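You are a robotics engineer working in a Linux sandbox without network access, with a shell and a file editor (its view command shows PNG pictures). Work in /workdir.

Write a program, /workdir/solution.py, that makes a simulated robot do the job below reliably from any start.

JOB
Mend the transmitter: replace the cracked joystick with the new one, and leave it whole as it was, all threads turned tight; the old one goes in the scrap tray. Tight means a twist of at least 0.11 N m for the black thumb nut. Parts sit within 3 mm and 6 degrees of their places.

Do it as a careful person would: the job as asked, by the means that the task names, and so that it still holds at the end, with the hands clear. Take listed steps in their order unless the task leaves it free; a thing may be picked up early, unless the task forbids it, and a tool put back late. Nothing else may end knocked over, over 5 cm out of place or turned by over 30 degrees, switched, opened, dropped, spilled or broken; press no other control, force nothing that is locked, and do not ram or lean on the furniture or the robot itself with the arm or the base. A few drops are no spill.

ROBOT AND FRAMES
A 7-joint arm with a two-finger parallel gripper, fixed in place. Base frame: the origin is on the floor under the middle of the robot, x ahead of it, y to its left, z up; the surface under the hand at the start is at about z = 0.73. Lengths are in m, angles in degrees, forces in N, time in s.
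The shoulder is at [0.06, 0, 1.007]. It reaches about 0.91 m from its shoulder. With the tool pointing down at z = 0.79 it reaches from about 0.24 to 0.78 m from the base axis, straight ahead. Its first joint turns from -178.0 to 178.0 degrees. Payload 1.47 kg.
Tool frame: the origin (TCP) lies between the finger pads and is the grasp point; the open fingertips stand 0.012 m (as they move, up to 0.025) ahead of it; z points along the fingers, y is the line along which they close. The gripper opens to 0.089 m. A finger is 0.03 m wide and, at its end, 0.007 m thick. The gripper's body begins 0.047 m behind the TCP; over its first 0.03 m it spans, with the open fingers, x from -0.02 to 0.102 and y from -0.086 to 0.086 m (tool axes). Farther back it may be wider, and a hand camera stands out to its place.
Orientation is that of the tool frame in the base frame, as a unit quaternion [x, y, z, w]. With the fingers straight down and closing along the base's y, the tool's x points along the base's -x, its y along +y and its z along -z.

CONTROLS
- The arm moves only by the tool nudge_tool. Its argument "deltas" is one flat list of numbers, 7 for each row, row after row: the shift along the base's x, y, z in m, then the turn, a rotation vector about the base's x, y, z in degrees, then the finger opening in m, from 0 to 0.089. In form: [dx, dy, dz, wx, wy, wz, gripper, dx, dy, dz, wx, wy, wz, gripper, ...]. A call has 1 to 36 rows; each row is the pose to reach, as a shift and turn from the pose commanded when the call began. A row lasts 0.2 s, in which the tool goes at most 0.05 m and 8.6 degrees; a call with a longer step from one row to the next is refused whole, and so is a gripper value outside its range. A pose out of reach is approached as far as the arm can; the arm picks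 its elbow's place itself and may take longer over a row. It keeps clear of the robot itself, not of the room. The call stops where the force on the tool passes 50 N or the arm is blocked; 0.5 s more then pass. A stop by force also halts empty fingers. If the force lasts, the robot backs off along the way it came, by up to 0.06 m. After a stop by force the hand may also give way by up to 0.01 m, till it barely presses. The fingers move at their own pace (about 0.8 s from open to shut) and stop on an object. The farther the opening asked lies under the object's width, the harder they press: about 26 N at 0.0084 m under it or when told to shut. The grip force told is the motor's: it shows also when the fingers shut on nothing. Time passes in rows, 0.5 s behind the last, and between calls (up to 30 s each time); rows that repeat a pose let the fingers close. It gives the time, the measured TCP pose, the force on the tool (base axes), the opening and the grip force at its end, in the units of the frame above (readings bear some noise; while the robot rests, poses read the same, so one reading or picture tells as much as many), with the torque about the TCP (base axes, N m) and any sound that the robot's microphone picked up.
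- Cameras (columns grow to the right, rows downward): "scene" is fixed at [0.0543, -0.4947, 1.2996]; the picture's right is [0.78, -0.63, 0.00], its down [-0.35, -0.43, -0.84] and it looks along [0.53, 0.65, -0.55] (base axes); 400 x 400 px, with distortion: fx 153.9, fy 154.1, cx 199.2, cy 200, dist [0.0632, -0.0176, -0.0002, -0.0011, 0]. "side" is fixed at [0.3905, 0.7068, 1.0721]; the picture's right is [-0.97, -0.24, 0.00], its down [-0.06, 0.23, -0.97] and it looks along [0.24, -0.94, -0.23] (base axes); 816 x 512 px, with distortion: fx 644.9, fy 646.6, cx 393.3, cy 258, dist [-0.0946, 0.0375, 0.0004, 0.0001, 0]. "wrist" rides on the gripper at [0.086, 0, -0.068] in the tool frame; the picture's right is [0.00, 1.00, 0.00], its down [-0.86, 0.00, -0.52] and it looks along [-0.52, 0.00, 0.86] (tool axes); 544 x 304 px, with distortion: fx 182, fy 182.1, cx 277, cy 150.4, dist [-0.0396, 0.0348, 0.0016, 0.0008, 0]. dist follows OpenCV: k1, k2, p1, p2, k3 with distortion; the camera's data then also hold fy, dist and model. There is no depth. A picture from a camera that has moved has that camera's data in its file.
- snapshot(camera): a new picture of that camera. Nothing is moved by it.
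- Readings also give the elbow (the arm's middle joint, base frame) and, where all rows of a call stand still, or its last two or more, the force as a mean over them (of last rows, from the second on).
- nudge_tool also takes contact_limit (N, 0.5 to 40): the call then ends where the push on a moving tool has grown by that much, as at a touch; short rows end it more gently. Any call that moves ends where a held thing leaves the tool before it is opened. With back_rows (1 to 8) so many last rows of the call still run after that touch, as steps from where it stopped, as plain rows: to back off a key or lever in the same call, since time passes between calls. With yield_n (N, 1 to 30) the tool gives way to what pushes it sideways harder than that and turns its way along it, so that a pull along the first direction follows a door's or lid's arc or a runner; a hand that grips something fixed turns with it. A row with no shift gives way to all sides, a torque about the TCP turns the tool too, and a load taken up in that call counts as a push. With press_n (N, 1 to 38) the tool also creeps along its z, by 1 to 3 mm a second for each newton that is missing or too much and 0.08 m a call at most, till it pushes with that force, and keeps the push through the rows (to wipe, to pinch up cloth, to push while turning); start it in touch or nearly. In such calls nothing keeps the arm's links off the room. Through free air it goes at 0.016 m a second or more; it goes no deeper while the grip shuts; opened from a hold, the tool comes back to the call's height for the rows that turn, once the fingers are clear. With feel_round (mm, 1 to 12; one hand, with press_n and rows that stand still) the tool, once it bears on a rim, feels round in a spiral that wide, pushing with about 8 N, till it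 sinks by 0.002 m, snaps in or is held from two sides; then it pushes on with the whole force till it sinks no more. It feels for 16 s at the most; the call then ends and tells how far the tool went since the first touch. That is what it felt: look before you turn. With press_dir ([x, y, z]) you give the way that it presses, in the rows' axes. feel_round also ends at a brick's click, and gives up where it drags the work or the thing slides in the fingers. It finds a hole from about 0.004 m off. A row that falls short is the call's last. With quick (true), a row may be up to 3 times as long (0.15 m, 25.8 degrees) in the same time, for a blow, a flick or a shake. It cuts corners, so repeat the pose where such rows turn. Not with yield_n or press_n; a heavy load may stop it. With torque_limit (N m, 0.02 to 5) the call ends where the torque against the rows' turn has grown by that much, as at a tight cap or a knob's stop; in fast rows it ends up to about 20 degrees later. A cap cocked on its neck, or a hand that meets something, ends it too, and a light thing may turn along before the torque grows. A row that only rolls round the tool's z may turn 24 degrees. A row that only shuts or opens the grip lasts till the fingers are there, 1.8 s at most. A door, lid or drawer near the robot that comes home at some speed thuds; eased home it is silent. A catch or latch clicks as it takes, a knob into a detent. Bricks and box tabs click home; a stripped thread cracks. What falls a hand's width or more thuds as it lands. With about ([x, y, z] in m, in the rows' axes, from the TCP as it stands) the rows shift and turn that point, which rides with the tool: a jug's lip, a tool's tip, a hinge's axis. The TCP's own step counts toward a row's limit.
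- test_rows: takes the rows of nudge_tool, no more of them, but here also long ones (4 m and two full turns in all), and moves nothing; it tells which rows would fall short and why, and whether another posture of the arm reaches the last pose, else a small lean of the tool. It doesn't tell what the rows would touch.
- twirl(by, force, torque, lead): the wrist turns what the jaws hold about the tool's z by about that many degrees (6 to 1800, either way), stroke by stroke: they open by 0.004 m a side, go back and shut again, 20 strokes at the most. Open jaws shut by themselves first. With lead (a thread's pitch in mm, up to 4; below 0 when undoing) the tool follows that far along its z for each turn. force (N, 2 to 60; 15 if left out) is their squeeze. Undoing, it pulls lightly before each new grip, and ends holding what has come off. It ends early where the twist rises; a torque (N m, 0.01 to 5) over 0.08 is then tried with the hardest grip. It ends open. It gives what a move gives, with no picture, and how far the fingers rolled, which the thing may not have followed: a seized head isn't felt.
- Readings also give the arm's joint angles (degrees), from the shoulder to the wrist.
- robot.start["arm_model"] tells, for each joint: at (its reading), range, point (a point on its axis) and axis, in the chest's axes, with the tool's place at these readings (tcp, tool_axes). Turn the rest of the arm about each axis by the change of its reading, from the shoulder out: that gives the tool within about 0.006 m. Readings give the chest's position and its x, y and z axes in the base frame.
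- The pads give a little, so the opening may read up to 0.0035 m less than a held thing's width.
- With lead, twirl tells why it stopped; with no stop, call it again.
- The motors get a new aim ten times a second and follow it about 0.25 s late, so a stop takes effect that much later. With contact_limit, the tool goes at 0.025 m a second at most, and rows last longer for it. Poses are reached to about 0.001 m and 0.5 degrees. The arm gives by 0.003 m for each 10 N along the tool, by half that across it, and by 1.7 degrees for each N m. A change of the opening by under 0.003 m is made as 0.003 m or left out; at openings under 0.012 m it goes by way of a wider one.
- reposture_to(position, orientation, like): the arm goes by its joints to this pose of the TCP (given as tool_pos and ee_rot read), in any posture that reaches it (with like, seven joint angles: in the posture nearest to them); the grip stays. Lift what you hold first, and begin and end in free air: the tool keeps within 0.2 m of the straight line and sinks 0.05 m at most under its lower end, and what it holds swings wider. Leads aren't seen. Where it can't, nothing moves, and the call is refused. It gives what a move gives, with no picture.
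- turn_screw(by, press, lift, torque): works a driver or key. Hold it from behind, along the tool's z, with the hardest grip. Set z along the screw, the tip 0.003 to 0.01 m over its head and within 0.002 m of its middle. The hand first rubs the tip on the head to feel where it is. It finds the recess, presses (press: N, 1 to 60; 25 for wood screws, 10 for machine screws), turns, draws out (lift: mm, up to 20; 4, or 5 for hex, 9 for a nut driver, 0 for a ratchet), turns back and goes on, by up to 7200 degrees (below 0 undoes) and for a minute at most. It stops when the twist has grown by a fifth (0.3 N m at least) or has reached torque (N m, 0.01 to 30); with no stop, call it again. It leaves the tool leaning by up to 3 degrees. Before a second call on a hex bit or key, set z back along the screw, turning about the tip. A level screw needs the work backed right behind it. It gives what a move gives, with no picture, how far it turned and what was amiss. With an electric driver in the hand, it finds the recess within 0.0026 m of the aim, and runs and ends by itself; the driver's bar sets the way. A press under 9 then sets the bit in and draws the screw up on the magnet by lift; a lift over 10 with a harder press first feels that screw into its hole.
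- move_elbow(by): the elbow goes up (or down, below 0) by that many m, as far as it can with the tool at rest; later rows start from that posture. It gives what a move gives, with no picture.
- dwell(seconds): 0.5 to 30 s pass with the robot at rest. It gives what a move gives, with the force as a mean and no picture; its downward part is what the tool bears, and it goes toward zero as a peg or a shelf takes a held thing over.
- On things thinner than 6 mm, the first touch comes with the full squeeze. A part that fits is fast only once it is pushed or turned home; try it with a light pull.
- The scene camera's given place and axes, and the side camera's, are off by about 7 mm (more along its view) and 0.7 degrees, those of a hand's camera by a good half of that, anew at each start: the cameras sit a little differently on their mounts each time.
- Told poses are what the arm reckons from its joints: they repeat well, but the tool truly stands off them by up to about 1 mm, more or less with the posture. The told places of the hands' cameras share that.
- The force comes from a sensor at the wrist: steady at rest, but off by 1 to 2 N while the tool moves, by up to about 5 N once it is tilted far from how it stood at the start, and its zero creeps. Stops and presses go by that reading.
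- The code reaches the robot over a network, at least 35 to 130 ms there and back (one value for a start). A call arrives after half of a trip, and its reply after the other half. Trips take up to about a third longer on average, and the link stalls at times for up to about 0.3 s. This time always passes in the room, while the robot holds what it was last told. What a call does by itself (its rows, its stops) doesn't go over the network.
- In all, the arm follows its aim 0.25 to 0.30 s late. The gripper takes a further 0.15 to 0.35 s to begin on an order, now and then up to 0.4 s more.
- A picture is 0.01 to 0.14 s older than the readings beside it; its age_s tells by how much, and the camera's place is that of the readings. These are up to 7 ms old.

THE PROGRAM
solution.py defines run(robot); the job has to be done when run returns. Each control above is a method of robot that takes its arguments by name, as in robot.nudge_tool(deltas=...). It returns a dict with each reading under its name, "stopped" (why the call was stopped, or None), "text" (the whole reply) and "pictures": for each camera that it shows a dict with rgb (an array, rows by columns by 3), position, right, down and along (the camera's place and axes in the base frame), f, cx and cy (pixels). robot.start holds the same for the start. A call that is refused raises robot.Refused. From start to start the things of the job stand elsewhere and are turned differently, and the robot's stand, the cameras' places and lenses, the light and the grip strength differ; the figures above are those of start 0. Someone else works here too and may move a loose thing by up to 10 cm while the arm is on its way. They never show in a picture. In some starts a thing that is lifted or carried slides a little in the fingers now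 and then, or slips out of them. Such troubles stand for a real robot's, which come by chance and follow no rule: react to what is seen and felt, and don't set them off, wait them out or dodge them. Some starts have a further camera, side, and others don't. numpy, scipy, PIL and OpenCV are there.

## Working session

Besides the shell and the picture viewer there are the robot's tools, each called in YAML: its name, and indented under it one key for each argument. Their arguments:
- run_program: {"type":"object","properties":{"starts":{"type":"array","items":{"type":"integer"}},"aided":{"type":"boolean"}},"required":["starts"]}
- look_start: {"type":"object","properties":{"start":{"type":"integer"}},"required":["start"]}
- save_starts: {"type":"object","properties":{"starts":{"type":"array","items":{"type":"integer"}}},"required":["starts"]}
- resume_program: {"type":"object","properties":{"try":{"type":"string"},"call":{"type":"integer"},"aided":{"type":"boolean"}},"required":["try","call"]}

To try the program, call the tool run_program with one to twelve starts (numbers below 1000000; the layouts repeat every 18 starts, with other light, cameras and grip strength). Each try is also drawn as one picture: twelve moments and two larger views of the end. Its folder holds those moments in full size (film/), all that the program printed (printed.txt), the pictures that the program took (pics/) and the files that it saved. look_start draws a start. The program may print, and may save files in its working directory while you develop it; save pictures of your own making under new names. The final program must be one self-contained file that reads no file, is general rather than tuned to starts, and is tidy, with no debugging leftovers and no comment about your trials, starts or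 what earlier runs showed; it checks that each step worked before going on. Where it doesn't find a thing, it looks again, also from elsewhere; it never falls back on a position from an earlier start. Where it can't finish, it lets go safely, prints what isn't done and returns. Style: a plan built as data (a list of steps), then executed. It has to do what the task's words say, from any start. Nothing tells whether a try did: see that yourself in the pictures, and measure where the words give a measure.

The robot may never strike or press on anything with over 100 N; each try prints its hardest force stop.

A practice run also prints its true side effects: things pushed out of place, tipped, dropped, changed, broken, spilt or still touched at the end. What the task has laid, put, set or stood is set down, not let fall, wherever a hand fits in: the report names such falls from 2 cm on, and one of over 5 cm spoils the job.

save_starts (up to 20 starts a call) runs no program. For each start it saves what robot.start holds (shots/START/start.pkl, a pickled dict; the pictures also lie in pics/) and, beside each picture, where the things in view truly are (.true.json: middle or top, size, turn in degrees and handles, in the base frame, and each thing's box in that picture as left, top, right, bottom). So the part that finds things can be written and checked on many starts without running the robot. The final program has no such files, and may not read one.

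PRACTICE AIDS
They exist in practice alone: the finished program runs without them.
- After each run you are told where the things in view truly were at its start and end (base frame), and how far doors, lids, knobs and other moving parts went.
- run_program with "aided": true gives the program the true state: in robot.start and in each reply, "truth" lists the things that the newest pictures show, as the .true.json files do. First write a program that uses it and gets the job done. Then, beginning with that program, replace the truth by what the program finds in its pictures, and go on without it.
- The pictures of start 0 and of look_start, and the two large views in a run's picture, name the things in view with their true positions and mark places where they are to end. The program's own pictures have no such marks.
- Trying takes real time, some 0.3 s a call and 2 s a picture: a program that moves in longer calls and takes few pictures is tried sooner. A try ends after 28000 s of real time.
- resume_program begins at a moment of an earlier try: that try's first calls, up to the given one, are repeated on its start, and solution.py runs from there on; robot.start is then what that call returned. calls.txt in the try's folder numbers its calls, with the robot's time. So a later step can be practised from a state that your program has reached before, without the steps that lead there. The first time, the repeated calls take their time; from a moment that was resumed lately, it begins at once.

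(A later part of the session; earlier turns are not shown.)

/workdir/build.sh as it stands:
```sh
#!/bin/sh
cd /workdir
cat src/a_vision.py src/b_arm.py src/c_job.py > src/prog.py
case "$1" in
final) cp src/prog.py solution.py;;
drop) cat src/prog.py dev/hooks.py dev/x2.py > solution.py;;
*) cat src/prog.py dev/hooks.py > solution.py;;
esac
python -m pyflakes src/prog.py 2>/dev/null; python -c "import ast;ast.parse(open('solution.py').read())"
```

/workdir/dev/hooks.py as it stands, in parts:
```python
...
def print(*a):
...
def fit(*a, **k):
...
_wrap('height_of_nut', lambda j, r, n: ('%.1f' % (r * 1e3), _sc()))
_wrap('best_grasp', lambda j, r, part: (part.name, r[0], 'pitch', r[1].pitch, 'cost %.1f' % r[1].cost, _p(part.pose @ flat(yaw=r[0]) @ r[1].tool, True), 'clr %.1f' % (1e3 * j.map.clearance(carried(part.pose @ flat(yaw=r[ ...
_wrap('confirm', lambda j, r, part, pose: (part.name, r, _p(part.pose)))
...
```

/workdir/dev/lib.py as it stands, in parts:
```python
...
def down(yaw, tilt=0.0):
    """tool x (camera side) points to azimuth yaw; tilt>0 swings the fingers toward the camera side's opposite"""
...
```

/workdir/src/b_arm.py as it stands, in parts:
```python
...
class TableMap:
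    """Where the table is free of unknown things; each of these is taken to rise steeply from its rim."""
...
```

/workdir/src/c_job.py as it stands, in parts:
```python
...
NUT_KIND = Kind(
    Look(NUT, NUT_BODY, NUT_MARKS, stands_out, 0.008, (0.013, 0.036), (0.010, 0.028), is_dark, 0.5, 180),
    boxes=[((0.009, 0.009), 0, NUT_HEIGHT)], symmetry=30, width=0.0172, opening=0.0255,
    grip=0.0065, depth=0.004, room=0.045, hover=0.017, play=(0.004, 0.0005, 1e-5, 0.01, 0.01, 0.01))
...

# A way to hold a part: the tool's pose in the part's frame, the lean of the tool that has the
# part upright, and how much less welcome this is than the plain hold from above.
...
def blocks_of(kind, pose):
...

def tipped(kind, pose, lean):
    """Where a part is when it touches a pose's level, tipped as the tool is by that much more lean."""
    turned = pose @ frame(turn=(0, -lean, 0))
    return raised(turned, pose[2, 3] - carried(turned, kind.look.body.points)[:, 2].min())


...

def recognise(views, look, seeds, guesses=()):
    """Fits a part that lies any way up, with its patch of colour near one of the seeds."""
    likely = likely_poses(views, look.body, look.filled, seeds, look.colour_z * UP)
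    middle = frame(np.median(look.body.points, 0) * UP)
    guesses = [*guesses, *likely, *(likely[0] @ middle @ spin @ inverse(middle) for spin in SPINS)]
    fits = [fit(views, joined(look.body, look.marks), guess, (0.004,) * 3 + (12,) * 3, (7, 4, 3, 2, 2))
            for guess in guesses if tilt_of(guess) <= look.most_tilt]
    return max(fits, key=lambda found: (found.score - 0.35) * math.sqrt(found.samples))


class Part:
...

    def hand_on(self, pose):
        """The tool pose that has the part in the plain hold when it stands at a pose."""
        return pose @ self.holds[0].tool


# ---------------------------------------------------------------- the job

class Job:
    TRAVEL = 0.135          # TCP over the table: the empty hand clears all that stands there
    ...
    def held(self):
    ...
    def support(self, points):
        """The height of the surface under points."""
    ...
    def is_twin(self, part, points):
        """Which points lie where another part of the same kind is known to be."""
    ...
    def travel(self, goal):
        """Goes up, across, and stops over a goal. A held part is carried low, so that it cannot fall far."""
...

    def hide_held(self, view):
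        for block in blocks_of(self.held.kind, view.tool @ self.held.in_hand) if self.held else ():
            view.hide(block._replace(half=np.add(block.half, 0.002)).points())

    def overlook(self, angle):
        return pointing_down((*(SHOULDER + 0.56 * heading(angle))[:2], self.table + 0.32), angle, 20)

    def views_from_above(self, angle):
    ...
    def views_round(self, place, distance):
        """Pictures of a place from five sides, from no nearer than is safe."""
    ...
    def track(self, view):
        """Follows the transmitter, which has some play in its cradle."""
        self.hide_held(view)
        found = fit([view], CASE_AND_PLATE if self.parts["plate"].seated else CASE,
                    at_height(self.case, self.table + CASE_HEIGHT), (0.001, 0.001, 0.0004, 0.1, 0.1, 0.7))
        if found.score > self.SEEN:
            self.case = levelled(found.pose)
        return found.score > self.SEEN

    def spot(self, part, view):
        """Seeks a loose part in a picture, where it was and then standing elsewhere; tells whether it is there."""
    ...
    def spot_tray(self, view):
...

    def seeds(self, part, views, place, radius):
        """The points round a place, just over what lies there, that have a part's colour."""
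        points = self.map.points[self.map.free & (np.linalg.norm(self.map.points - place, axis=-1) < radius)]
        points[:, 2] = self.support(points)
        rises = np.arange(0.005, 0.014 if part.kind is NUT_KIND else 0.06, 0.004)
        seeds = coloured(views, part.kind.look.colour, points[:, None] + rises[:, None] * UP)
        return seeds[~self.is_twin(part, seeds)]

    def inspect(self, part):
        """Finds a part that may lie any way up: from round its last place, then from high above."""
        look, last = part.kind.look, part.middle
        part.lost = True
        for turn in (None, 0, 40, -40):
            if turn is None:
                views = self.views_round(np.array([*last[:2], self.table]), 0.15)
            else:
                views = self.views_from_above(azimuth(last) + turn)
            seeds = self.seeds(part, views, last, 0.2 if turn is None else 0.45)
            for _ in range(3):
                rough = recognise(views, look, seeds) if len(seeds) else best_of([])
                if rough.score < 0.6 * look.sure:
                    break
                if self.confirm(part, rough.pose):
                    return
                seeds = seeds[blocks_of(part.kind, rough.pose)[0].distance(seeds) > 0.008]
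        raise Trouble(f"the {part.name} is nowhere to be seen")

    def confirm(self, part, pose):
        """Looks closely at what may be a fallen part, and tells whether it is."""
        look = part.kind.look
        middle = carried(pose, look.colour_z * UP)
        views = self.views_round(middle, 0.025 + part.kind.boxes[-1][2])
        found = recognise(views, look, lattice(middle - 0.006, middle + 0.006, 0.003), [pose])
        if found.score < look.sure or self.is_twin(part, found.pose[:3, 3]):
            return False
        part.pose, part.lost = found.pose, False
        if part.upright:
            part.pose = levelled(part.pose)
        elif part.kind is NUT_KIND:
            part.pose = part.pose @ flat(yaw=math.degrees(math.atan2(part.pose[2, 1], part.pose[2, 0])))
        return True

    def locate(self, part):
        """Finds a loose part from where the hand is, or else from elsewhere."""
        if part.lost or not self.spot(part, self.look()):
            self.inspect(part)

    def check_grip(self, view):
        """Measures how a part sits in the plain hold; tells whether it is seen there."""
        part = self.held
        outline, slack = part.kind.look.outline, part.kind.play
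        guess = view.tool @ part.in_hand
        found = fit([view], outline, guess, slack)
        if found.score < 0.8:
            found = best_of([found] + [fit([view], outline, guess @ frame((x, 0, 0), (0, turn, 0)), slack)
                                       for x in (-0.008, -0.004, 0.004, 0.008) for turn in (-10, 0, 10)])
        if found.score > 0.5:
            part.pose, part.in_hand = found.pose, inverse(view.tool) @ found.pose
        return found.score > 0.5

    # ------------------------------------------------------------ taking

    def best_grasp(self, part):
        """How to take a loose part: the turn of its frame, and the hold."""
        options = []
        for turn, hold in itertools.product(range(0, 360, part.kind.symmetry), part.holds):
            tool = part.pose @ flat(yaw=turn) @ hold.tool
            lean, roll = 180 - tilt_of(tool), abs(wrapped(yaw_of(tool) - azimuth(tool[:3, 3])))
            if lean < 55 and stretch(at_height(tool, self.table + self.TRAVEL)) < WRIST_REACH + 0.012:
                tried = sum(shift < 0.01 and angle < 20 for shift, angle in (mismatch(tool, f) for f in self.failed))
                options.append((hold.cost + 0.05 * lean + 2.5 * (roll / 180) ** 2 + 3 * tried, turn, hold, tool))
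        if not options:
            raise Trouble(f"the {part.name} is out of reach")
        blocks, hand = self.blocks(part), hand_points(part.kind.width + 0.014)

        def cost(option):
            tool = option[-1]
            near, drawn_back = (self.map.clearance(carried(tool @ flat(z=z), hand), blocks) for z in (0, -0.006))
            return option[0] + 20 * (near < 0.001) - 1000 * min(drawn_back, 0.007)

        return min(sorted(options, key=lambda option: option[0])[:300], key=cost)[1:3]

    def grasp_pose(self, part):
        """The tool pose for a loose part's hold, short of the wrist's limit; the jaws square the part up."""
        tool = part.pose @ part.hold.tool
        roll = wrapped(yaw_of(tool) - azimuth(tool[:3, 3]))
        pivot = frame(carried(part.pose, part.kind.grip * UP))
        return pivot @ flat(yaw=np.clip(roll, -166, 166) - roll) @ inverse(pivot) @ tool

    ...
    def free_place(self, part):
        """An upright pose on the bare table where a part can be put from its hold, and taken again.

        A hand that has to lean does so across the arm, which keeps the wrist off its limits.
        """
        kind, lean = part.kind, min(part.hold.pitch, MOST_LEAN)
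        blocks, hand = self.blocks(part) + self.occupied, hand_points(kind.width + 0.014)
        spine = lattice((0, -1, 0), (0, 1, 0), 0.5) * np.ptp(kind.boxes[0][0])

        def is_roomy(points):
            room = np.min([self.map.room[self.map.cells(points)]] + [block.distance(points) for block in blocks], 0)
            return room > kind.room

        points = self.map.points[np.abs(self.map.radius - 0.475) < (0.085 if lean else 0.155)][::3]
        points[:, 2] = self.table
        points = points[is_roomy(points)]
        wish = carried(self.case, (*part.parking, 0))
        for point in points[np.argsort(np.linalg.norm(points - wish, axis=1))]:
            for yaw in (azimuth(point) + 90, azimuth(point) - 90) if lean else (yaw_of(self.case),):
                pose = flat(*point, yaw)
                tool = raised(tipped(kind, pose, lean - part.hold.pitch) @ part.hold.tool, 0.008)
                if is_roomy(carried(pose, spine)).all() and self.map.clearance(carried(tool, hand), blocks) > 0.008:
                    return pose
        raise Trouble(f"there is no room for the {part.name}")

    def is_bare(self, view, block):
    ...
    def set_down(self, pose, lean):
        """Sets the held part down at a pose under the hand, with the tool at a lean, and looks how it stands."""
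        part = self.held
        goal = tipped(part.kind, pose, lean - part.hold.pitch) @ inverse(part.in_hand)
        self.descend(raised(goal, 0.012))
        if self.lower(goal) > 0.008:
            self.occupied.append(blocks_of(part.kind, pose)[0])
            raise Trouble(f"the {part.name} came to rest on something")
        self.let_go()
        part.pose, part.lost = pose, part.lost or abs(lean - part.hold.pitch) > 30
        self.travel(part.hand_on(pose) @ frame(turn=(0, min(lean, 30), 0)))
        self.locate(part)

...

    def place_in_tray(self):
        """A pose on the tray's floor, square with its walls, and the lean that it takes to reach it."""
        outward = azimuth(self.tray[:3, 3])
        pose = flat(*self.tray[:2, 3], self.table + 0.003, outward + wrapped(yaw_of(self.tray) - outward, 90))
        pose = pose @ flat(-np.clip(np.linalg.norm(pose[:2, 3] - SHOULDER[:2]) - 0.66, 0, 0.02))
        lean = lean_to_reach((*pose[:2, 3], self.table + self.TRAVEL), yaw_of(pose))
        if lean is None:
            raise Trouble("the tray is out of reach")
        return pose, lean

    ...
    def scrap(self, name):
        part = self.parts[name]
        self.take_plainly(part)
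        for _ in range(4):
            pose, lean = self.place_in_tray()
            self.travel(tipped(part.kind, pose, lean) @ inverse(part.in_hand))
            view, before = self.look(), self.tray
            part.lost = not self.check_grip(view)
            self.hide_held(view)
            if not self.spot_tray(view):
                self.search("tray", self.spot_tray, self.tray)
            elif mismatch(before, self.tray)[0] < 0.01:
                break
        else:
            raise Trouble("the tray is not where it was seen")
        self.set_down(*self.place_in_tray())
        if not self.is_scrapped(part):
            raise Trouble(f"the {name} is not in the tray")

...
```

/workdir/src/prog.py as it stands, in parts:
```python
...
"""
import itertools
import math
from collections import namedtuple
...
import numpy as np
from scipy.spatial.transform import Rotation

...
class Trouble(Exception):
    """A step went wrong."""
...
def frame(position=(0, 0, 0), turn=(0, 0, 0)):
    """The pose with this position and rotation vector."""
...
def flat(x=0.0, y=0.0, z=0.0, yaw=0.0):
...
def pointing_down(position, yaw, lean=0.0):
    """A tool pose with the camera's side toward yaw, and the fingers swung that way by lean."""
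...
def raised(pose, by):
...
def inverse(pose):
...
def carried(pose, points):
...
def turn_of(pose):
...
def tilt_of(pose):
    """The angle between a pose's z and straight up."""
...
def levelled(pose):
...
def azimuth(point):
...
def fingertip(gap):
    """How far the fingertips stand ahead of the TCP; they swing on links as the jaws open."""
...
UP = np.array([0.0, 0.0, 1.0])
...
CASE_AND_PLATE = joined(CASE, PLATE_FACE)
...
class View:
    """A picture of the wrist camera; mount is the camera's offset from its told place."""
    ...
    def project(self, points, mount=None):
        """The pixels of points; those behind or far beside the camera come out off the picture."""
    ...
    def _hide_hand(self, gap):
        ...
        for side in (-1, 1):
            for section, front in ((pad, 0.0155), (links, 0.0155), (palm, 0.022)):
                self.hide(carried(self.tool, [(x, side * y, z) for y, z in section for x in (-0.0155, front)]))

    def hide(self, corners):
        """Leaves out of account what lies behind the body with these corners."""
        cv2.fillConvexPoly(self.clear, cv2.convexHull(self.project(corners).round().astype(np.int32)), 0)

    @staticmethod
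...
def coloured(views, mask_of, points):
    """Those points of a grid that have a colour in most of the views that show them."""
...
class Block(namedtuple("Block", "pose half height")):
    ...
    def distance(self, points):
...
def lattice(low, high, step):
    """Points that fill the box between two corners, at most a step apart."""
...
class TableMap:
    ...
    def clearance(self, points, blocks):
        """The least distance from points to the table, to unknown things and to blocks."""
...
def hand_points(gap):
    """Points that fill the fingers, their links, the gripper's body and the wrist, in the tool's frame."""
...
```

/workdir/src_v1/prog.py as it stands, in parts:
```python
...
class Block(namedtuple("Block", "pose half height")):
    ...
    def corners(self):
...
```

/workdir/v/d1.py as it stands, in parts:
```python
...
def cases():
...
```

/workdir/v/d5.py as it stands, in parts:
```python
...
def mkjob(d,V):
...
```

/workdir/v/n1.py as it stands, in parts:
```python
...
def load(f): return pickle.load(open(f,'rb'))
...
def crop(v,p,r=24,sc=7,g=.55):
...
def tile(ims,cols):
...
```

View /workdir/a.png

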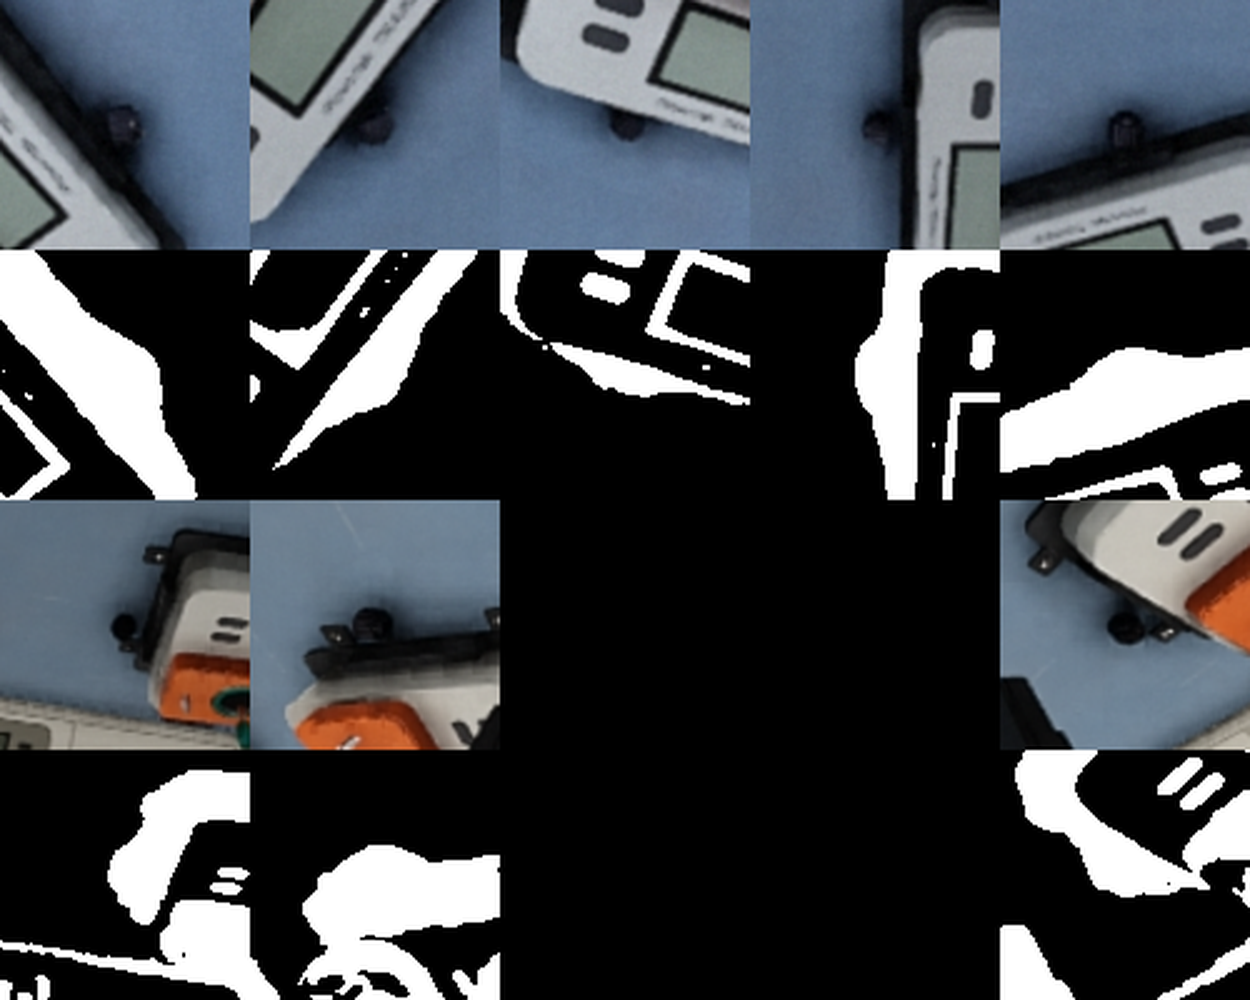

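```bash
cd /workdir && cp -r src src_v2 && python - <<'EOF'
def rep(a,b):
    global s
    assert s.count(a)==1,(a,s.count(a))
    s=s.replace(a,b)
def cut(a,b,new):
    global s
    i=s.index(a); j=s.index(b,i); s=s[:i]+new+s[j:]
p='src/a_vision.py'; s=open(p).read()
rep('import itertools\n','import copy\nimport itertools\n')
rep('''                self.hide(carried(self.tool, [(x, side * y, z) for y, z in section for x in (-0.0155, front)]))

    def hide(self, corners):
        """Leaves out of account what lies behind the body with these corners."""
        cv2.fillConvexPoly(self.clear, cv2.convexHull(self.project(corners).round().astype(np.int32)), 0)
''','''                self._hide(carried(self.tool, [(x, side * y, z) for y, z in section for x in (-0.0155, front)]))

    def _hide(self, points):
        pixels = self.project(points)
        pixels = pixels[pixels[:, 0] != -1e3].round().astype(np.int32)
        if len(pixels):
            cv2.fillConvexPoly(self.clear, cv2.convexHull(pixels), 0)

    def without(self, blocks):
        """This view with the pixels on and just round some boxes left out of account."""
        view = copy.copy(self)
        view.clear = self.clear.copy()
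        for block in blocks:
            view._hide(block._replace(half=np.add(block.half, 0.002)).points(0.03))
        return view
''')
open(p,'w').write(s)

p='src/c_job.py'; s=open(p).read()
cut('# A way to hold a part','SPINS =','''# A way to hold a part: the tool's pose in the part's frame, the tool's lean for putting the part
# down, and how much less welcome this is than the plain hold from above.
Hold = namedtuple("Hold", "tool lean cost")
MOST_LEAN = 70
''')
cut('def tipped(','def recognise(','''def resting(kind, tool, place, lean):
    """The pose of a part, held with a tool pose in its frame, as it touches a place with the tool at a lean."""
    pose = place @ pointing_down((0, 0, 0), 0, lean) @ frame(turn=-turn_of(tool))
    return raised(pose, place[2, 3] - carried(pose, kind.look.body.points)[:, 2].min())


def holds_of(kind):
    """The holds that keep the fingers off the part's foot, and off the table as it is put down.

    The first is the plain one. Most others stand the part up; the rest get it out of a tight spot.
    """
    hand, foot, holds = hand_points(kind.opening), blocks_of(kind, np.eye(4))[0], []
    attitudes = [(0, pitch) for pitch in (*range(0, 200, 10), *range(-10, -160, -20))]
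    if kind is NUT_KIND:
        attitudes += [(90, 0), (-90, 0)]
    offsets = (0, 0.006, 0.0115, -0.006, -0.0115)
    for (tip, pitch), offset, deeper in itertools.product(attitudes, offsets, (0, 0.008)):
        tool = (frame(kind.grip * UP, (tip, 0, 0)) @ pointing_down((0, 0, 0), 0, pitch)
                @ flat(offset, 0, kind.depth + deeper - fingertip(kind.width)))
        for lean in (np.clip(pitch, 0, MOST_LEAN), 0):
            pose = resting(kind, tool, np.eye(4), lean)
            if min(carried(pose @ tool, hand)[:, 2].min(), foot.distance(carried(tool, hand)).min()) > 0.0015:
                cost = 3 + 0.01 * lean + 0.06 * tilt_of(pose) + 100 * abs(offset) - 50 * deeper
                holds.append(Hold(tool, lean, cost if holds else 0))
                break
    return holds


''')
rep('''    def hand_on(self, pose):
        """The tool pose that has the part in the plain hold when it stands at a pose."""
        return pose @ self.holds[0].tool
''','''    def hand_on(self, pose):
        """The tool pose that has the part in the plain hold when it stands at a pose."""
        return pose @ self.holds[0].tool

    def hand_at(self, place, lean):
        """The tool pose at this lean that has the part, as it is held, touch a place."""
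        return resting(self.kind, self.hold.tool, place, lean) @ inverse(self.in_hand)
''')
cut('    def hide_held(','    def overlook(','''    def past_held(self, view):
        return view.without(blocks_of(self.held.kind, view.tool @ self.held.in_hand) if self.held else ())

    def past_known(self, views, part, z):
        """Views without the known things, other than a part, that rise over a height."""
        blocks = [block for block in self.blocks(part) if block.pose[2, 3] + block.height > z]
        return [view.without(blocks) for view in views]

''')
rep('''        self.hide_held(view)
        found = fit([view], CASE_AND_PLATE''','''        found = fit([self.past_held(view)], CASE_AND_PLATE''')
cut('    def seeds(','    def locate(','''    def seeds(self, part, views, place, radius):
        """The points round a place, just over what lies there, that have a part's colour."""
        points = self.map.points[self.map.free & (np.linalg.norm(self.map.points - place, axis=-1) < radius)]
        points[:, 2] = self.support(points)
        rises = np.arange(0.005, 0.014 if part.kind is NUT_KIND else 0.06, 0.004)[:, None] * UP
        return np.vstack([coloured(self.past_known(views, part, z + 0.015), part.kind.look.colour,
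                                   points[points[:, 2] == z, None] + rises) for z in set(points[:, 2])])

    def sightings(self, part, views, seeds):
        """Yields the rough poses of what may be a part, the likeliest first."""
        look, patches = part.kind.look, []
        while len(seeds) and len(patches) < 12:
            crowd = cKDTree(seeds).query_ball_point(seeds, look.breadth[0] / 2, return_length=True)
            near = np.linalg.norm(seeds - seeds[np.argmax(crowd)], axis=1) < 0.6 * look.length[1]
            patches.append(seeds[near])
            seeds = seeds[~near]
        fits = []
        for patch in sorted(patches, key=lambda patch: np.linalg.norm(patch.mean(0) - part.middle)):
            fits.append(recognise(self.past_known(views, part, np.median(patch[:, 2])), look, patch))
            if fits[-1].score > 1.2 * look.sure:
                yield fits.pop().pose
        yield from [found.pose for found in sorted(fits, key=merit, reverse=True) if found.score > 0.6 * look.sure][:4]

    def inspect(self, part):
        """Finds a part that may lie any way up: from round its last place, then from high above."""
        last, part.lost = part.middle, True
        for turn in (None, 0, 40, -40):
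            if turn is None:
                views = self.views_round(np.array([*last[:2], self.table]), 0.15)
            else:
                views = self.views_from_above(azimuth(last) + turn)
            seeds = self.seeds(part, views, last, 0.2 if turn is None else 0.45)
            if any(self.confirm(part, pose) for pose in self.sightings(part, views, seeds)):
                return
        raise Trouble(f"the {part.name} is nowhere to be seen")

    def confirm(self, part, pose):
        """Looks closely at what may be a fallen part, and tells whether it is."""
        look = part.kind.look
        middle = carried(pose, look.colour_z * UP)
        views = self.past_known(self.views_round(middle, 0.025 + part.kind.boxes[-1][2]), part, middle[2])
        found = recognise(views, look, lattice(middle - 0.006, middle + 0.006, 0.003), [pose])
        if found.score < look.sure or self.is_twin(part, found.pose[:3, 3]):
            return False
        part.pose, part.lost = found.pose, False
        if part.upright:
            part.pose = levelled(part.pose)
        elif part.kind is NUT_KIND:
            part.pose = part.pose @ flat(yaw=math.degrees(math.atan2(part.pose[2, 1], part.pose[2, 0])))
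        return True

''')
rep('''    return max(fits, key=lambda found: (found.score - 0.35) * math.sqrt(found.samples))
''','''    return max(fits, key=merit)


def merit(found):
    """Of two fits that score alike, that with more samples in sight is the better."""
    return (found.score - 0.25) * math.sqrt(found.samples)
''')
cut('        blocks, hand = self.blocks(part), hand_points(part.kind.width + 0.014)\n\n        def cost','    def grasp_pose(','''        blocks, hand, least = self.blocks(part), hand_points(part.kind.width + 0.014), math.inf
        for cost, turn, hold, tool in sorted(options, key=lambda option: option[0]):
            if cost < least:
                near, drawn_back = (self.map.clearance(carried(tool @ flat(z=z), hand), blocks) for z in (0, -0.006))
                cost += 20 * (near < 0.001) + 1000 * max(0.007 - drawn_back, 0)
                if cost < least:
                    least, best = cost, (turn, hold)
        return best

''')
rep('kind, lean = part.kind, min(part.hold.pitch, MOST_LEAN)','kind, lean = part.kind, part.hold.lean')
rep('raised(tipped(kind, pose, lean - part.hold.pitch) @ part.hold.tool, 0.008)','raised(resting(kind, part.hold.tool, pose, lean) @ part.hold.tool, 0.008)')
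rep('goal = tipped(part.kind, pose, lean - part.hold.pitch) @ inverse(part.in_hand)','goal = part.hand_at(pose, lean)')
rep('''        part.pose, part.lost = pose, part.lost or abs(lean - part.hold.pitch) > 30
''','''        part.pose, part.lost = pose, part.lost or tilt_of(part.pose) > 30
''')
cut('        part = self.held\n        lean = min(part.hold.pitch','    def place_in_tray','''        part = self.held
        for _ in range(4):
            pose = self.free_place(part)
            self.travel(part.hand_at(pose, part.hold.lean))
            view = self.look()
            part.lost = part.hold is part.holds[0] and not self.check_grip(view)
            place = blocks_of(part.kind, pose)[0]
            if self.is_bare(self.past_held(view), place):
                break
            self.occupied.append(place)
        self.set_down(pose, part.hold.lean)

''')
rep('self.travel(tipped(part.kind, pose, lean) @ inverse(part.in_hand))','self.travel(part.hand_at(pose, lean))')
rep('''            self.hide_held(view)
            if not self.spot_tray(view):''','''            if not self.spot_tray(self.past_held(view)):''')
open(p,'w').write(s)
p='src/a_vision.py'; s=open(p).read()
rep('from scipy.spatial.transform','from scipy.spatial import cKDTree\nfrom scipy.spatial.transform')
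open(p,'w').write(s)
p='dev/hooks.py'; s=open(p).read()
rep("'pitch', r[1].pitch","'lean', r[1].lean, 'ends %.0f' % tilt_of(resting(part.kind, r[1].tool, np.eye(4), r[1].lean))")
open(p,'w').write(s)
EOF
./build.sh; sed -n 1,12p v/n1.py | cut -c1-160; grep -n "tipped\|\.pitch\|hide_held\|\.hide(" src/*.py | grep -v prog.py
```

```text
import sys,pickle; sys.path.insert(0,'../src')
from prog import *
def load(f): return pickle.load(open(f,'rb'))
def VV(f):
    d=load(f'../runs/{f}.pkl'); v=View(d['pic'],d['gap'],d['mount']); v.d=d; return v
def crop(v,p,r=24,sc=7,g=.55):
    c=v.project(np.array(p)).round().astype(int)
    im=np.pad(np.clip(v.rgb,0,255),((300,300),(300,300),(0,0)))[c[1]+300-r:c[1]+300+r,c[0]+300-r:c[0]+300+r,::-1]
    if im.shape[:2]!=(2*r,2*r): im=np.zeros((2*r,2*r,3))
    im=(255*(im/255.)**g).astype(np.uint8)
    return cv2.resize(im,None,fx=sc,fy=sc,interpolation=cv2.INTER_CUBIC)
def tile(ims,cols):
```

```bash
cd /workdir/v && cat > e2.py <<'EOF'
from d5 import *
from e1 import V as VS
def job_at(run,n):
    st=load('../runs/%s/state%03d.pkl'%(run,n))
    class R: start=dict(finger_gap=.08,tool_pos=[0,0,0],ee_rot=[0,0,0,1],stopped=None)
    j=Job(R); P=st.pop('parts'); j.__dict__.update(st)
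    for k,p in P.items(): j.parts[k].__dict__.update(p)
    ov=[View(x['pic'],x['gap'],j.mount) for x in map(load,sorted(glob.glob('../runs/%s/p0*.pkl'%run))[1:4])]
    j.map=TableMap(ov,j.table,j.blocks()); return j
def grasp(j,part,pose):
    part.pose=pose
    if part.upright: part.pose=levelled(part.pose)
    elif part.kind is NUT_KIND: part.pose = part.pose @ flat(yaw=math.degrees(math.atan2(part.pose[2, 1], part.pose[2, 0])))
    t1=time.time()
    try: turn,hold=j.best_grasp(part)
    except Trouble as t: return str(t)
    tool=part.pose@flat(yaw=turn)@hold.tool
    return 'G l%d end%.0f c%.1f lean%.0f clr%.1f %.0fs'%(hold.lean,tilt_of(resting(part.kind,hold.tool,np.eye(4),hold.lean)),hold.cost,180-tilt_of(tool),1e3*j.map.clearance(carried(tool,hand_points(part.kind.width+.014)),j.blocks(part)),time.time()-t1)
def far(j,part,V,c,place,radius=.2):
    h=part.kind.boxes[-1][2]; t0=time.time(); part.lost=True
    seeds=j.seeds(part,V,place,radius)
    for k,p in enumerate(j.sightings(part,V,seeds)):
        e=np.linalg.norm(carried(p,(0,0,h/2))-c)*1e3
        if e<12: return 'rank %d e%.0f t%.0f %.0fs'%(k,e,tilt_of(p),time.time()-t0),p
    return 'MISS seeds %d %.0fs'%(len(seeds),time.time()-t0),None
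if __name__=='__main__':
  if sys.argv[1]=='new':
    for run,n,name,ns,c in (('024_start7',49,'left nut',(53,55,57,59,61),(.510,.116,.738)),('024_start9',110,'right nut',(114,116,118,120,122),(.382,-.563,.738)),('022_start8',128,'old joystick',(132,134,136,138,140),(.442,-.578,.753))):
        j=job_at(run,n); part=j.parts[name]; r,p=far(j,part,VS(run,ns),np.array(c),part.middle,.25); print(run,r,p is not None and grasp(j,part,p))
    f=recognise(j.past_known(VS(run,(144,146,148,150,152)),part,.753),part.kind.look,lattice(np.array(c)-.006,np.array(c)+.006,.003),[p]); print(f.score,f.samples,tilt_of(f.pose))
  else:
    for i,d in enumerate(cases()):
        if i%2!=int(sys.argv[1]): continue
        V=views(d,'high'); j=mkjob(d,V); part=j.parts[d['name']]; look=part.kind.look; h=part.kind.boxes[-1][2]
        tr=d['truth']; c=np.array(tr['centre']); part.pose=d['hand']
        r,p=far(j,part,V,c,d['hand'][:3,3])
        m=c+(0,0,look.colour_z-h/2 if tr['tilt']<60 else 0) if p is None else carried(p,look.colour_z*UP)
        f=recognise(j.past_known(views(d,'close'),part,m[2]),look,lattice(m-.006,m+.006,.003),[] if p is None else [p]); e=np.linalg.norm(carried(f.pose,(0,0,h/2))-c)*1e3
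        print(i,d['name'][:5],r,'| %.2f n%d e%.0f t%.0f/%d'%(f.score,f.samples,e,tilt_of(f.pose),tr['tilt']),grasp(j,part,f.pose),flush=True)
EOF
export OMP_NUM_THREADS=1; timeout 500 python e2.py new
```

```text
024_start7 rank 3 e2 t123 92s G l70 end30 c6.6 lean23 clr-5.3 1s
024_start9 rank 4 e2 t153 43s G l70 end80 c9.7 lean3 clr0.0 1s
022_start8 rank 0 e1 t88 9s G l70 end30 c6.1 lean12 clr2.0 0s
0.42661448140900193 511 89.66383252949302
```

```bash
cd /workdir/v && export OMP_NUM_THREADS=1; (python e2.py 0 > /tmp/e0.txt 2>&1 & python e2.py 1 > /tmp/e1.txt 2>&1; wait); cat /tmp/e0.txt /tmp/e1.txt | sort -n
```

```text
0 old j MISS seeds 0 0s | 0.60 n827 e1 t1/0 G l0 end0 c0.0 lean0 clr19.7 0s
1 new j rank 0 e1 t1 6s | 0.69 n822 e0 t0/0 G l0 end0 c0.0 lean0 clr19.1 0s
2 left  rank 1 e1 t175 13s | 0.78 n276 e1 t179/180 G l70 end110 c11.5 lean1 clr2.6 0s
3 right rank 1 e1 t90 17s | 0.73 n274 e1 t95/90 G l70 end20 c6.0 lean5 clr2.1 0s
4 old j rank 0 e1 t0 6s | 0.65 n803 e1 t1/0 G l0 end0 c0.0 lean0 clr19.0 0s
5 old j rank 0 e1 t33 6s | 0.66 n898 e1 t33/33 G l20 end0 c3.2 lean22 clr3.4 0s
6 new j rank 1 e3 t119 12s | 0.40 n377 e1 t120/120 G l70 end30 c5.1 lean21 clr7.9 0s
7 plate rank 0 e1 t0 4s | 0.83 n1096 e1 t0/0 G l0 end0 c0.0 lean0 clr4.9 0s
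8 left  MISS seeds 282 51s | 0.80 n275 e1 t90/90 G l70 end20 c6.0 lean0 clr4.4 0s
9 right rank 0 e1 t8 5s | 0.83 n287 e1 t2/0 G l0 end0 c0.0 lean0 clr2.6 0s
10 new j rank 0 e1 t89 6s | 0.64 n467 e1 t90/90 G l70 end0 c3.3 lean20 clr10.1 0s
11 plate rank 0 e0 t41 4s | 0.70 n1295 e0 t41/42 G l40 end0 c4.5 lean1 clr16.8 0s
12 left  rank 0 e1 t0 5s | 0.97 n290 e1 t2/0 G l0 end0 c0.0 lean0 clr2.4 0s
13 right rank 0 e2 t18 5s | 0.66 n274 e1 t89/90 G l70 end10 c5.5 lean9 clr1.2 0s
14 new j rank 0 e1 t0 6s | 0.75 n854 e1 t0/0 G l0 end0 c0.0 lean0 clr7.4 0s
15 left  MISS seeds 919 50s | 0.69 n227 e1 t89/90 G l0 end90 c9.6 lean1 clr1.7 0s
16 plate rank 0 e1 t46 4s | 0.62 n1331 e1 t47/48 G l50 end0 c4.7 lean3 clr17.7 0s
17 left  rank 0 e1 t2 5s | 0.84 n250 e1 t2/0 G l0 end0 c0.0 lean0 clr2.9 0s
18 right MISS seeds 404 47s | 0.40 n166 e30 t79/0 G l70 end0 c4.8 lean9 clr0.0 1s
19 new j rank 0 e1 t89 12s | 0.58 n458 e1 t89/90 G l70 end0 c3.3 lean19 clr7.9 0s
20 old j rank 0 e0 t0 6s | 0.61 n869 e1 t1/0 G l0 end0 c0.0 lean0 clr19.0 0s
21 new j rank 0 e1 t88 5s | 0.48 n325 e1 t90/90 G l70 end50 c6.3 lean38 clr0.0 0s
22 left  MISS seeds 1394 41s | 0.00 n0 e12 t147/0 G l70 end80 c9.7 lean3 clr-9.6 1s
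23 plate rank 0 e0 t30 4s | 0.78 n1235 e0 t30/31 G l30 end0 c4.4 lean1 clr12.3 0s
24 left  MISS seeds 681 55s | 0.52 n58 e10 t62/0 G l70 end0 c4.8 lean8 clr-5.1 1s
25 left  rank 2 e1 t91 20s | 0.81 n273 e1 t89/90 G l0 end90 c8.4 lean1 clr4.4 0s
26 right rank 3 e1 t44 29s | 0.69 n280 e1 t47/47 G l60 end0 c4.8 lean13 clr4.0 0s
27 new j rank 0 e1 t1 6s | 0.73 n821 e1 t0/0 G l0 end0 c0.0 lean0 clr19.6 0s
28 plate rank 0 e1 t48 4s | 0.71 n1299 e1 t47/48 G l0 end0 c0.0 lean47 clr8.3 0s
29 left  rank 4 e1 t2 42s | 0.57 n280 e1 t4/0 G l0 end0 c4.2 lean0 clr3.0 0s
30 left  MISS seeds 637 44s | 0.55 n142 e43 t89/0 G l70 end0 c4.8 lean19 clr0.0 0s
31 right MISS seeds 852 53s | 0.77 n256 e1 t178/179 G l70 end110 c11.5 lean2 clr2.6 0s
32 new j rank 0 e1 t2 6s | 0.73 n873 e1 t1/1 G l0 end0 c0.0 lean0 clr17.3 0s
```

```bash
cd /workdir/v && cat > e3.py <<'EOF'
from e2 import *
C=cases(); rows=[]
for i in (8,15,18,22,24,30,31):
    d=C[i]; V=views(d,'high'); j=mkjob(d,V); part=j.parts[d['name']]; c=np.array(d['truth']['centre'])
    seeds=j.seeds(part,V,d['hand'][:3,3],.2); ds=np.linalg.norm(seeds-c,axis=1)
    B=[(round(float(b.distance(c))*1e3),b.half,round((b.pose[2,3]+b.height-j.table)*1e3)) for b in j.blocks(part) if b.distance(c)<.02]
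    print(i,d['where'],np.round(carried(inverse(j.case),c)*1e3),'plate seated',j.parts['plate'].seated,'seeds near',(ds<.008).sum(),'of',len(seeds),B)
    ims=[]
    for v in j.past_known(V,part,j.support(c)+.015)+j.past_known(views(d,'close')[:3],part,c[2]):
        v.rgb=v.rgb*(1-(v.clear==0)[...,None]*np.array([0,.5,.5]))+(v.clear==0)[...,None]*np.array([40,0,0]); ims.append(crop(v,c,35,2))
    rows+=ims+[ims[0]*0]*(6-len(ims))
cv2.imwrite('../a.png',tile(rows,6))
EOF
python e3.py
```

```text
8 edge [-142.  212.  -33.] plate seated False seeds near 0 of 282 []
15 seat [-12.  65.  20.] plate seated True seeds near 18 of 919 [(20, (0.068, 0.093), 41), (11, (0.003, 0.003), 65), (7, (0.0285, 0.088), 54), (9, (0.023, 0.023), 53)]
18 lean [-14. -88.   5.] plate seated False seeds near 5 of 404 [(5, (0.068, 0.093), 40), (15, (0.003, 0.003), 64), (0, (0.009, 0.009), 52)]
22 edge [-149.  -60.  -34.] plate seated False seeds near 17 of 1394 [(0, (0.009, 0.009), 13)]
24 edge [-152.  -61.  -34.] plate seated False seeds near 0 of 681 [(0, (0.009, 0.009), 13)]
30 seat [ -1. -76.  19.] plate seated True seeds near 0 of 637 [(19, (0.068, 0.093), 40), (0, (0.003, 0.003), 64), (16, (0.023, 0.023), 52), (0, (0.009, 0.009), 66), (6, (0.0285, 0.088), 53)]
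31 seat [ 21. -53.  20.] plate seated True seeds near 19 of 852 [(8, (0.023, 0.023), 52), (19, (0.005, 0.005), 80), (18, (0.009, 0.009), 66), (7, (0.0285, 0.088), 53)]
```

View /workdir/a.png

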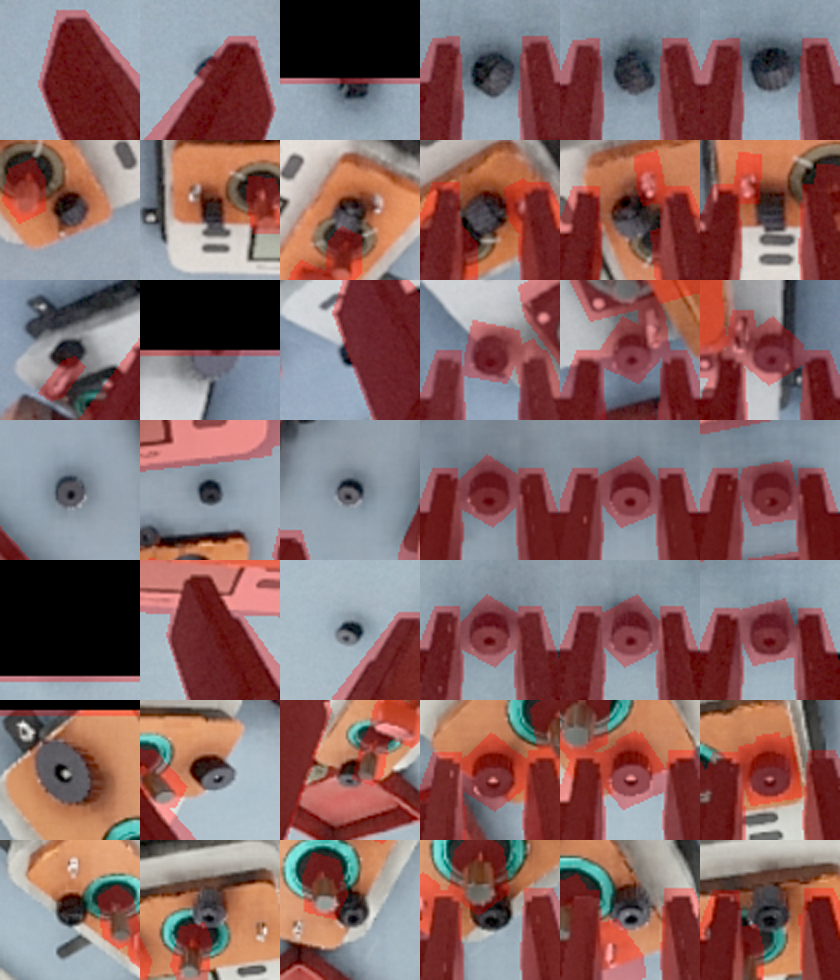

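```bash
cd /workdir/v && cat > e4.py <<'EOF'
from e2 import *
import prog
C=cases()
def dbg(j,part,V,c,place):
    r0=prog.recognise
    def rec(v,l,s,*a):
        f=r0(v,l,s,*a); print('   n%d dmin %.0f -> %.2f n%d e%.0f'%(len(s),np.linalg.norm(s-c,axis=1).min()*1e3,f.score,f.samples,np.linalg.norm(carried(f.pose,(0,0,.0065))-c)*1e3),np.round(carried(inverse(j.case),f.pose[:3,3])*1e3)); return f
    prog.recognise=rec; part.lost=True
    list(j.sightings(part,V,j.seeds(part,V,place,.25))); prog.recognise=r0
if sys.argv[1]=='a':
  for i in (15,31):
    d=C[i]; V=views(d,'high'); j=mkjob(d,V); part=j.parts[d['name']]; part.pose=d['hand']; print(i); dbg(j,part,V,np.array(d['truth']['centre']),d['hand'][:3,3])
else:
  for run,n,name,ns,c in (('024_start7',49,'left nut',(53,55,57,59,61),(.510,.116,.738)),('024_start9',110,'right nut',(114,116,118,120,122),(.382,-.563,.738))):
    j=job_at(run,n); part=j.parts[name]; print(run); dbg(j,part,VS(run,ns),np.array(c),part.middle)
EOF
export OMP_NUM_THREADS=1; python e4.py a > /tmp/a.txt & python e4.py b > /tmp/b.txt; wait; cat /tmp/a.txt /tmp/b.txt
```

```text
15
   n24 dmin 67 -> 0.82 n56 e83 [ 22. 109. -43.]
   n23 dmin 71 -> 0.86 n66 e84 [ 28. 102. -40.]
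   n21 dmin 122 -> 0.41 n58 e115 [-107.   16.  -31.]
   n45 dmin 139 -> 0.45 n165 e157 [112. 130. -45.]
   n29 dmin 145 -> 0.45 n164 e157 [113. 130. -45.]
   n17 dmin 150 -> 0.47 n83 e150 [126.  64. -23.]
   n33 dmin 146 -> 0.38 n165 e167 [136.  28. -43.]
   n29 dmin 135 -> 0.27 n59 e113 [-104.   16.  -24.]
   n28 dmin 152 -> 0.43 n149 e168 [104. 164. -46.]
   n43 dmin 154 -> 0.40 n167 e171 [139.  26. -46.]
   n45 dmin 168 -> 0.46 n156 e193 [149. -14. -45.]
   n48 dmin 188 -> 0.43 n155 e195 [151. -18. -45.]
31
   n21 dmin 80 -> 0.69 n88 e82 [  27. -104.  -39.]
   n34 dmin 75 -> 0.71 n63 e81 [  24. -107.  -33.]
   n22 dmin 76 -> 0.76 n72 e83 [  29. -103.  -39.]
   n20 dmin 92 -> 0.68 n85 e122 [ -72. -103.  -39.]
   n20 dmin 86 -> 0.71 n76 e82 [  35. -111.  -40.]
   n9 dmin 105 -> 0.66 n58 e126 [   9. -168.  -35.]
   n23 dmin 110 -> 0.77 n64 e123 [ -65. -110.  -36.]
   n19 dmin 132 -> 0.27 n52 e135 [-102.  -12.  -22.]
   n18 dmin 136 -> 0.00 n0 e133 [-89.   1. -19.]
   n15 dmin 149 -> 0.00 n0 e136 [-90.   3. -23.]
   n22 dmin 126 -> 0.41 n168 e142 [145. -54. -45.]
   n26 dmin 170 -> 0.45 n40 e204 [111. 128. -31.]
024_start7
   n24 dmin 45 -> 0.51 n251 e2 [-108.   31.  -28.]
   n75 dmin 7 -> 0.50 n248 e2 [-107.   30.  -28.]
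   n33 dmin 79 -> 0.41 n241 e73 [-53.  28.  -3.]
   n91 dmin 2 -> 0.50 n246 e2 [-114.   32.  -28.]
   n90 dmin 106 -> 0.65 n124 e120 [-1. 38. 20.]
   n54 dmin 36 -> 0.50 n245 e2 [-105.   23.  -28.]
   n70 dmin 95 -> 0.70 n112 e133 [  1. -39.  16.]
   n26 dmin 89 -> 0.47 n160 e93 [-28. -12.   2.]
   n40 dmin 121 -> 0.38 n40 e134 [-106.  154.  -29.]
   n31 dmin 129 -> 0.34 n85 e132 [-91. 160. -30.]
   n31 dmin 76 -> 0.00 n0 e51 [-94. -23. -36.]
   n86 dmin 135 -> 0.68 n114 e133 [  1. -39.  16.]
024_start9
   n25 dmin 97 -> 0.72 n69 e94 [-87. -90. -32.]
   n23 dmin 109 -> 0.69 n45 e96 [-88. -86. -31.]
   n25 dmin 68 -> 0.76 n139 e69 [ -66. -110.  -35.]
   n34 dmin 120 -> 0.00 n0 e123 [-92. -39. -35.]
   n24 dmin 46 -> 0.79 n119 e69 [ -73. -104.  -36.]
   n31 dmin 133 -> 0.00 n0 e124 [-92. -39. -35.]
   n43 dmin 13 -> 0.76 n158 e2 [  -7. -118.  -25.]
   n32 dmin 154 -> 0.00 n0 e134 [-92. -23. -36.]
   n66 dmin 3 -> 0.75 n163 e3 [   1. -117.  -40.]
   n29 dmin 170 -> 0.00 n0 e183 [-91.  38. -38.]
   n48 dmin 4 -> 0.75 n162 e3 [   1. -117.  -40.]
   n15 dmin 194 -> 0.00 n0 e183 [-91.  38. -38.]
```

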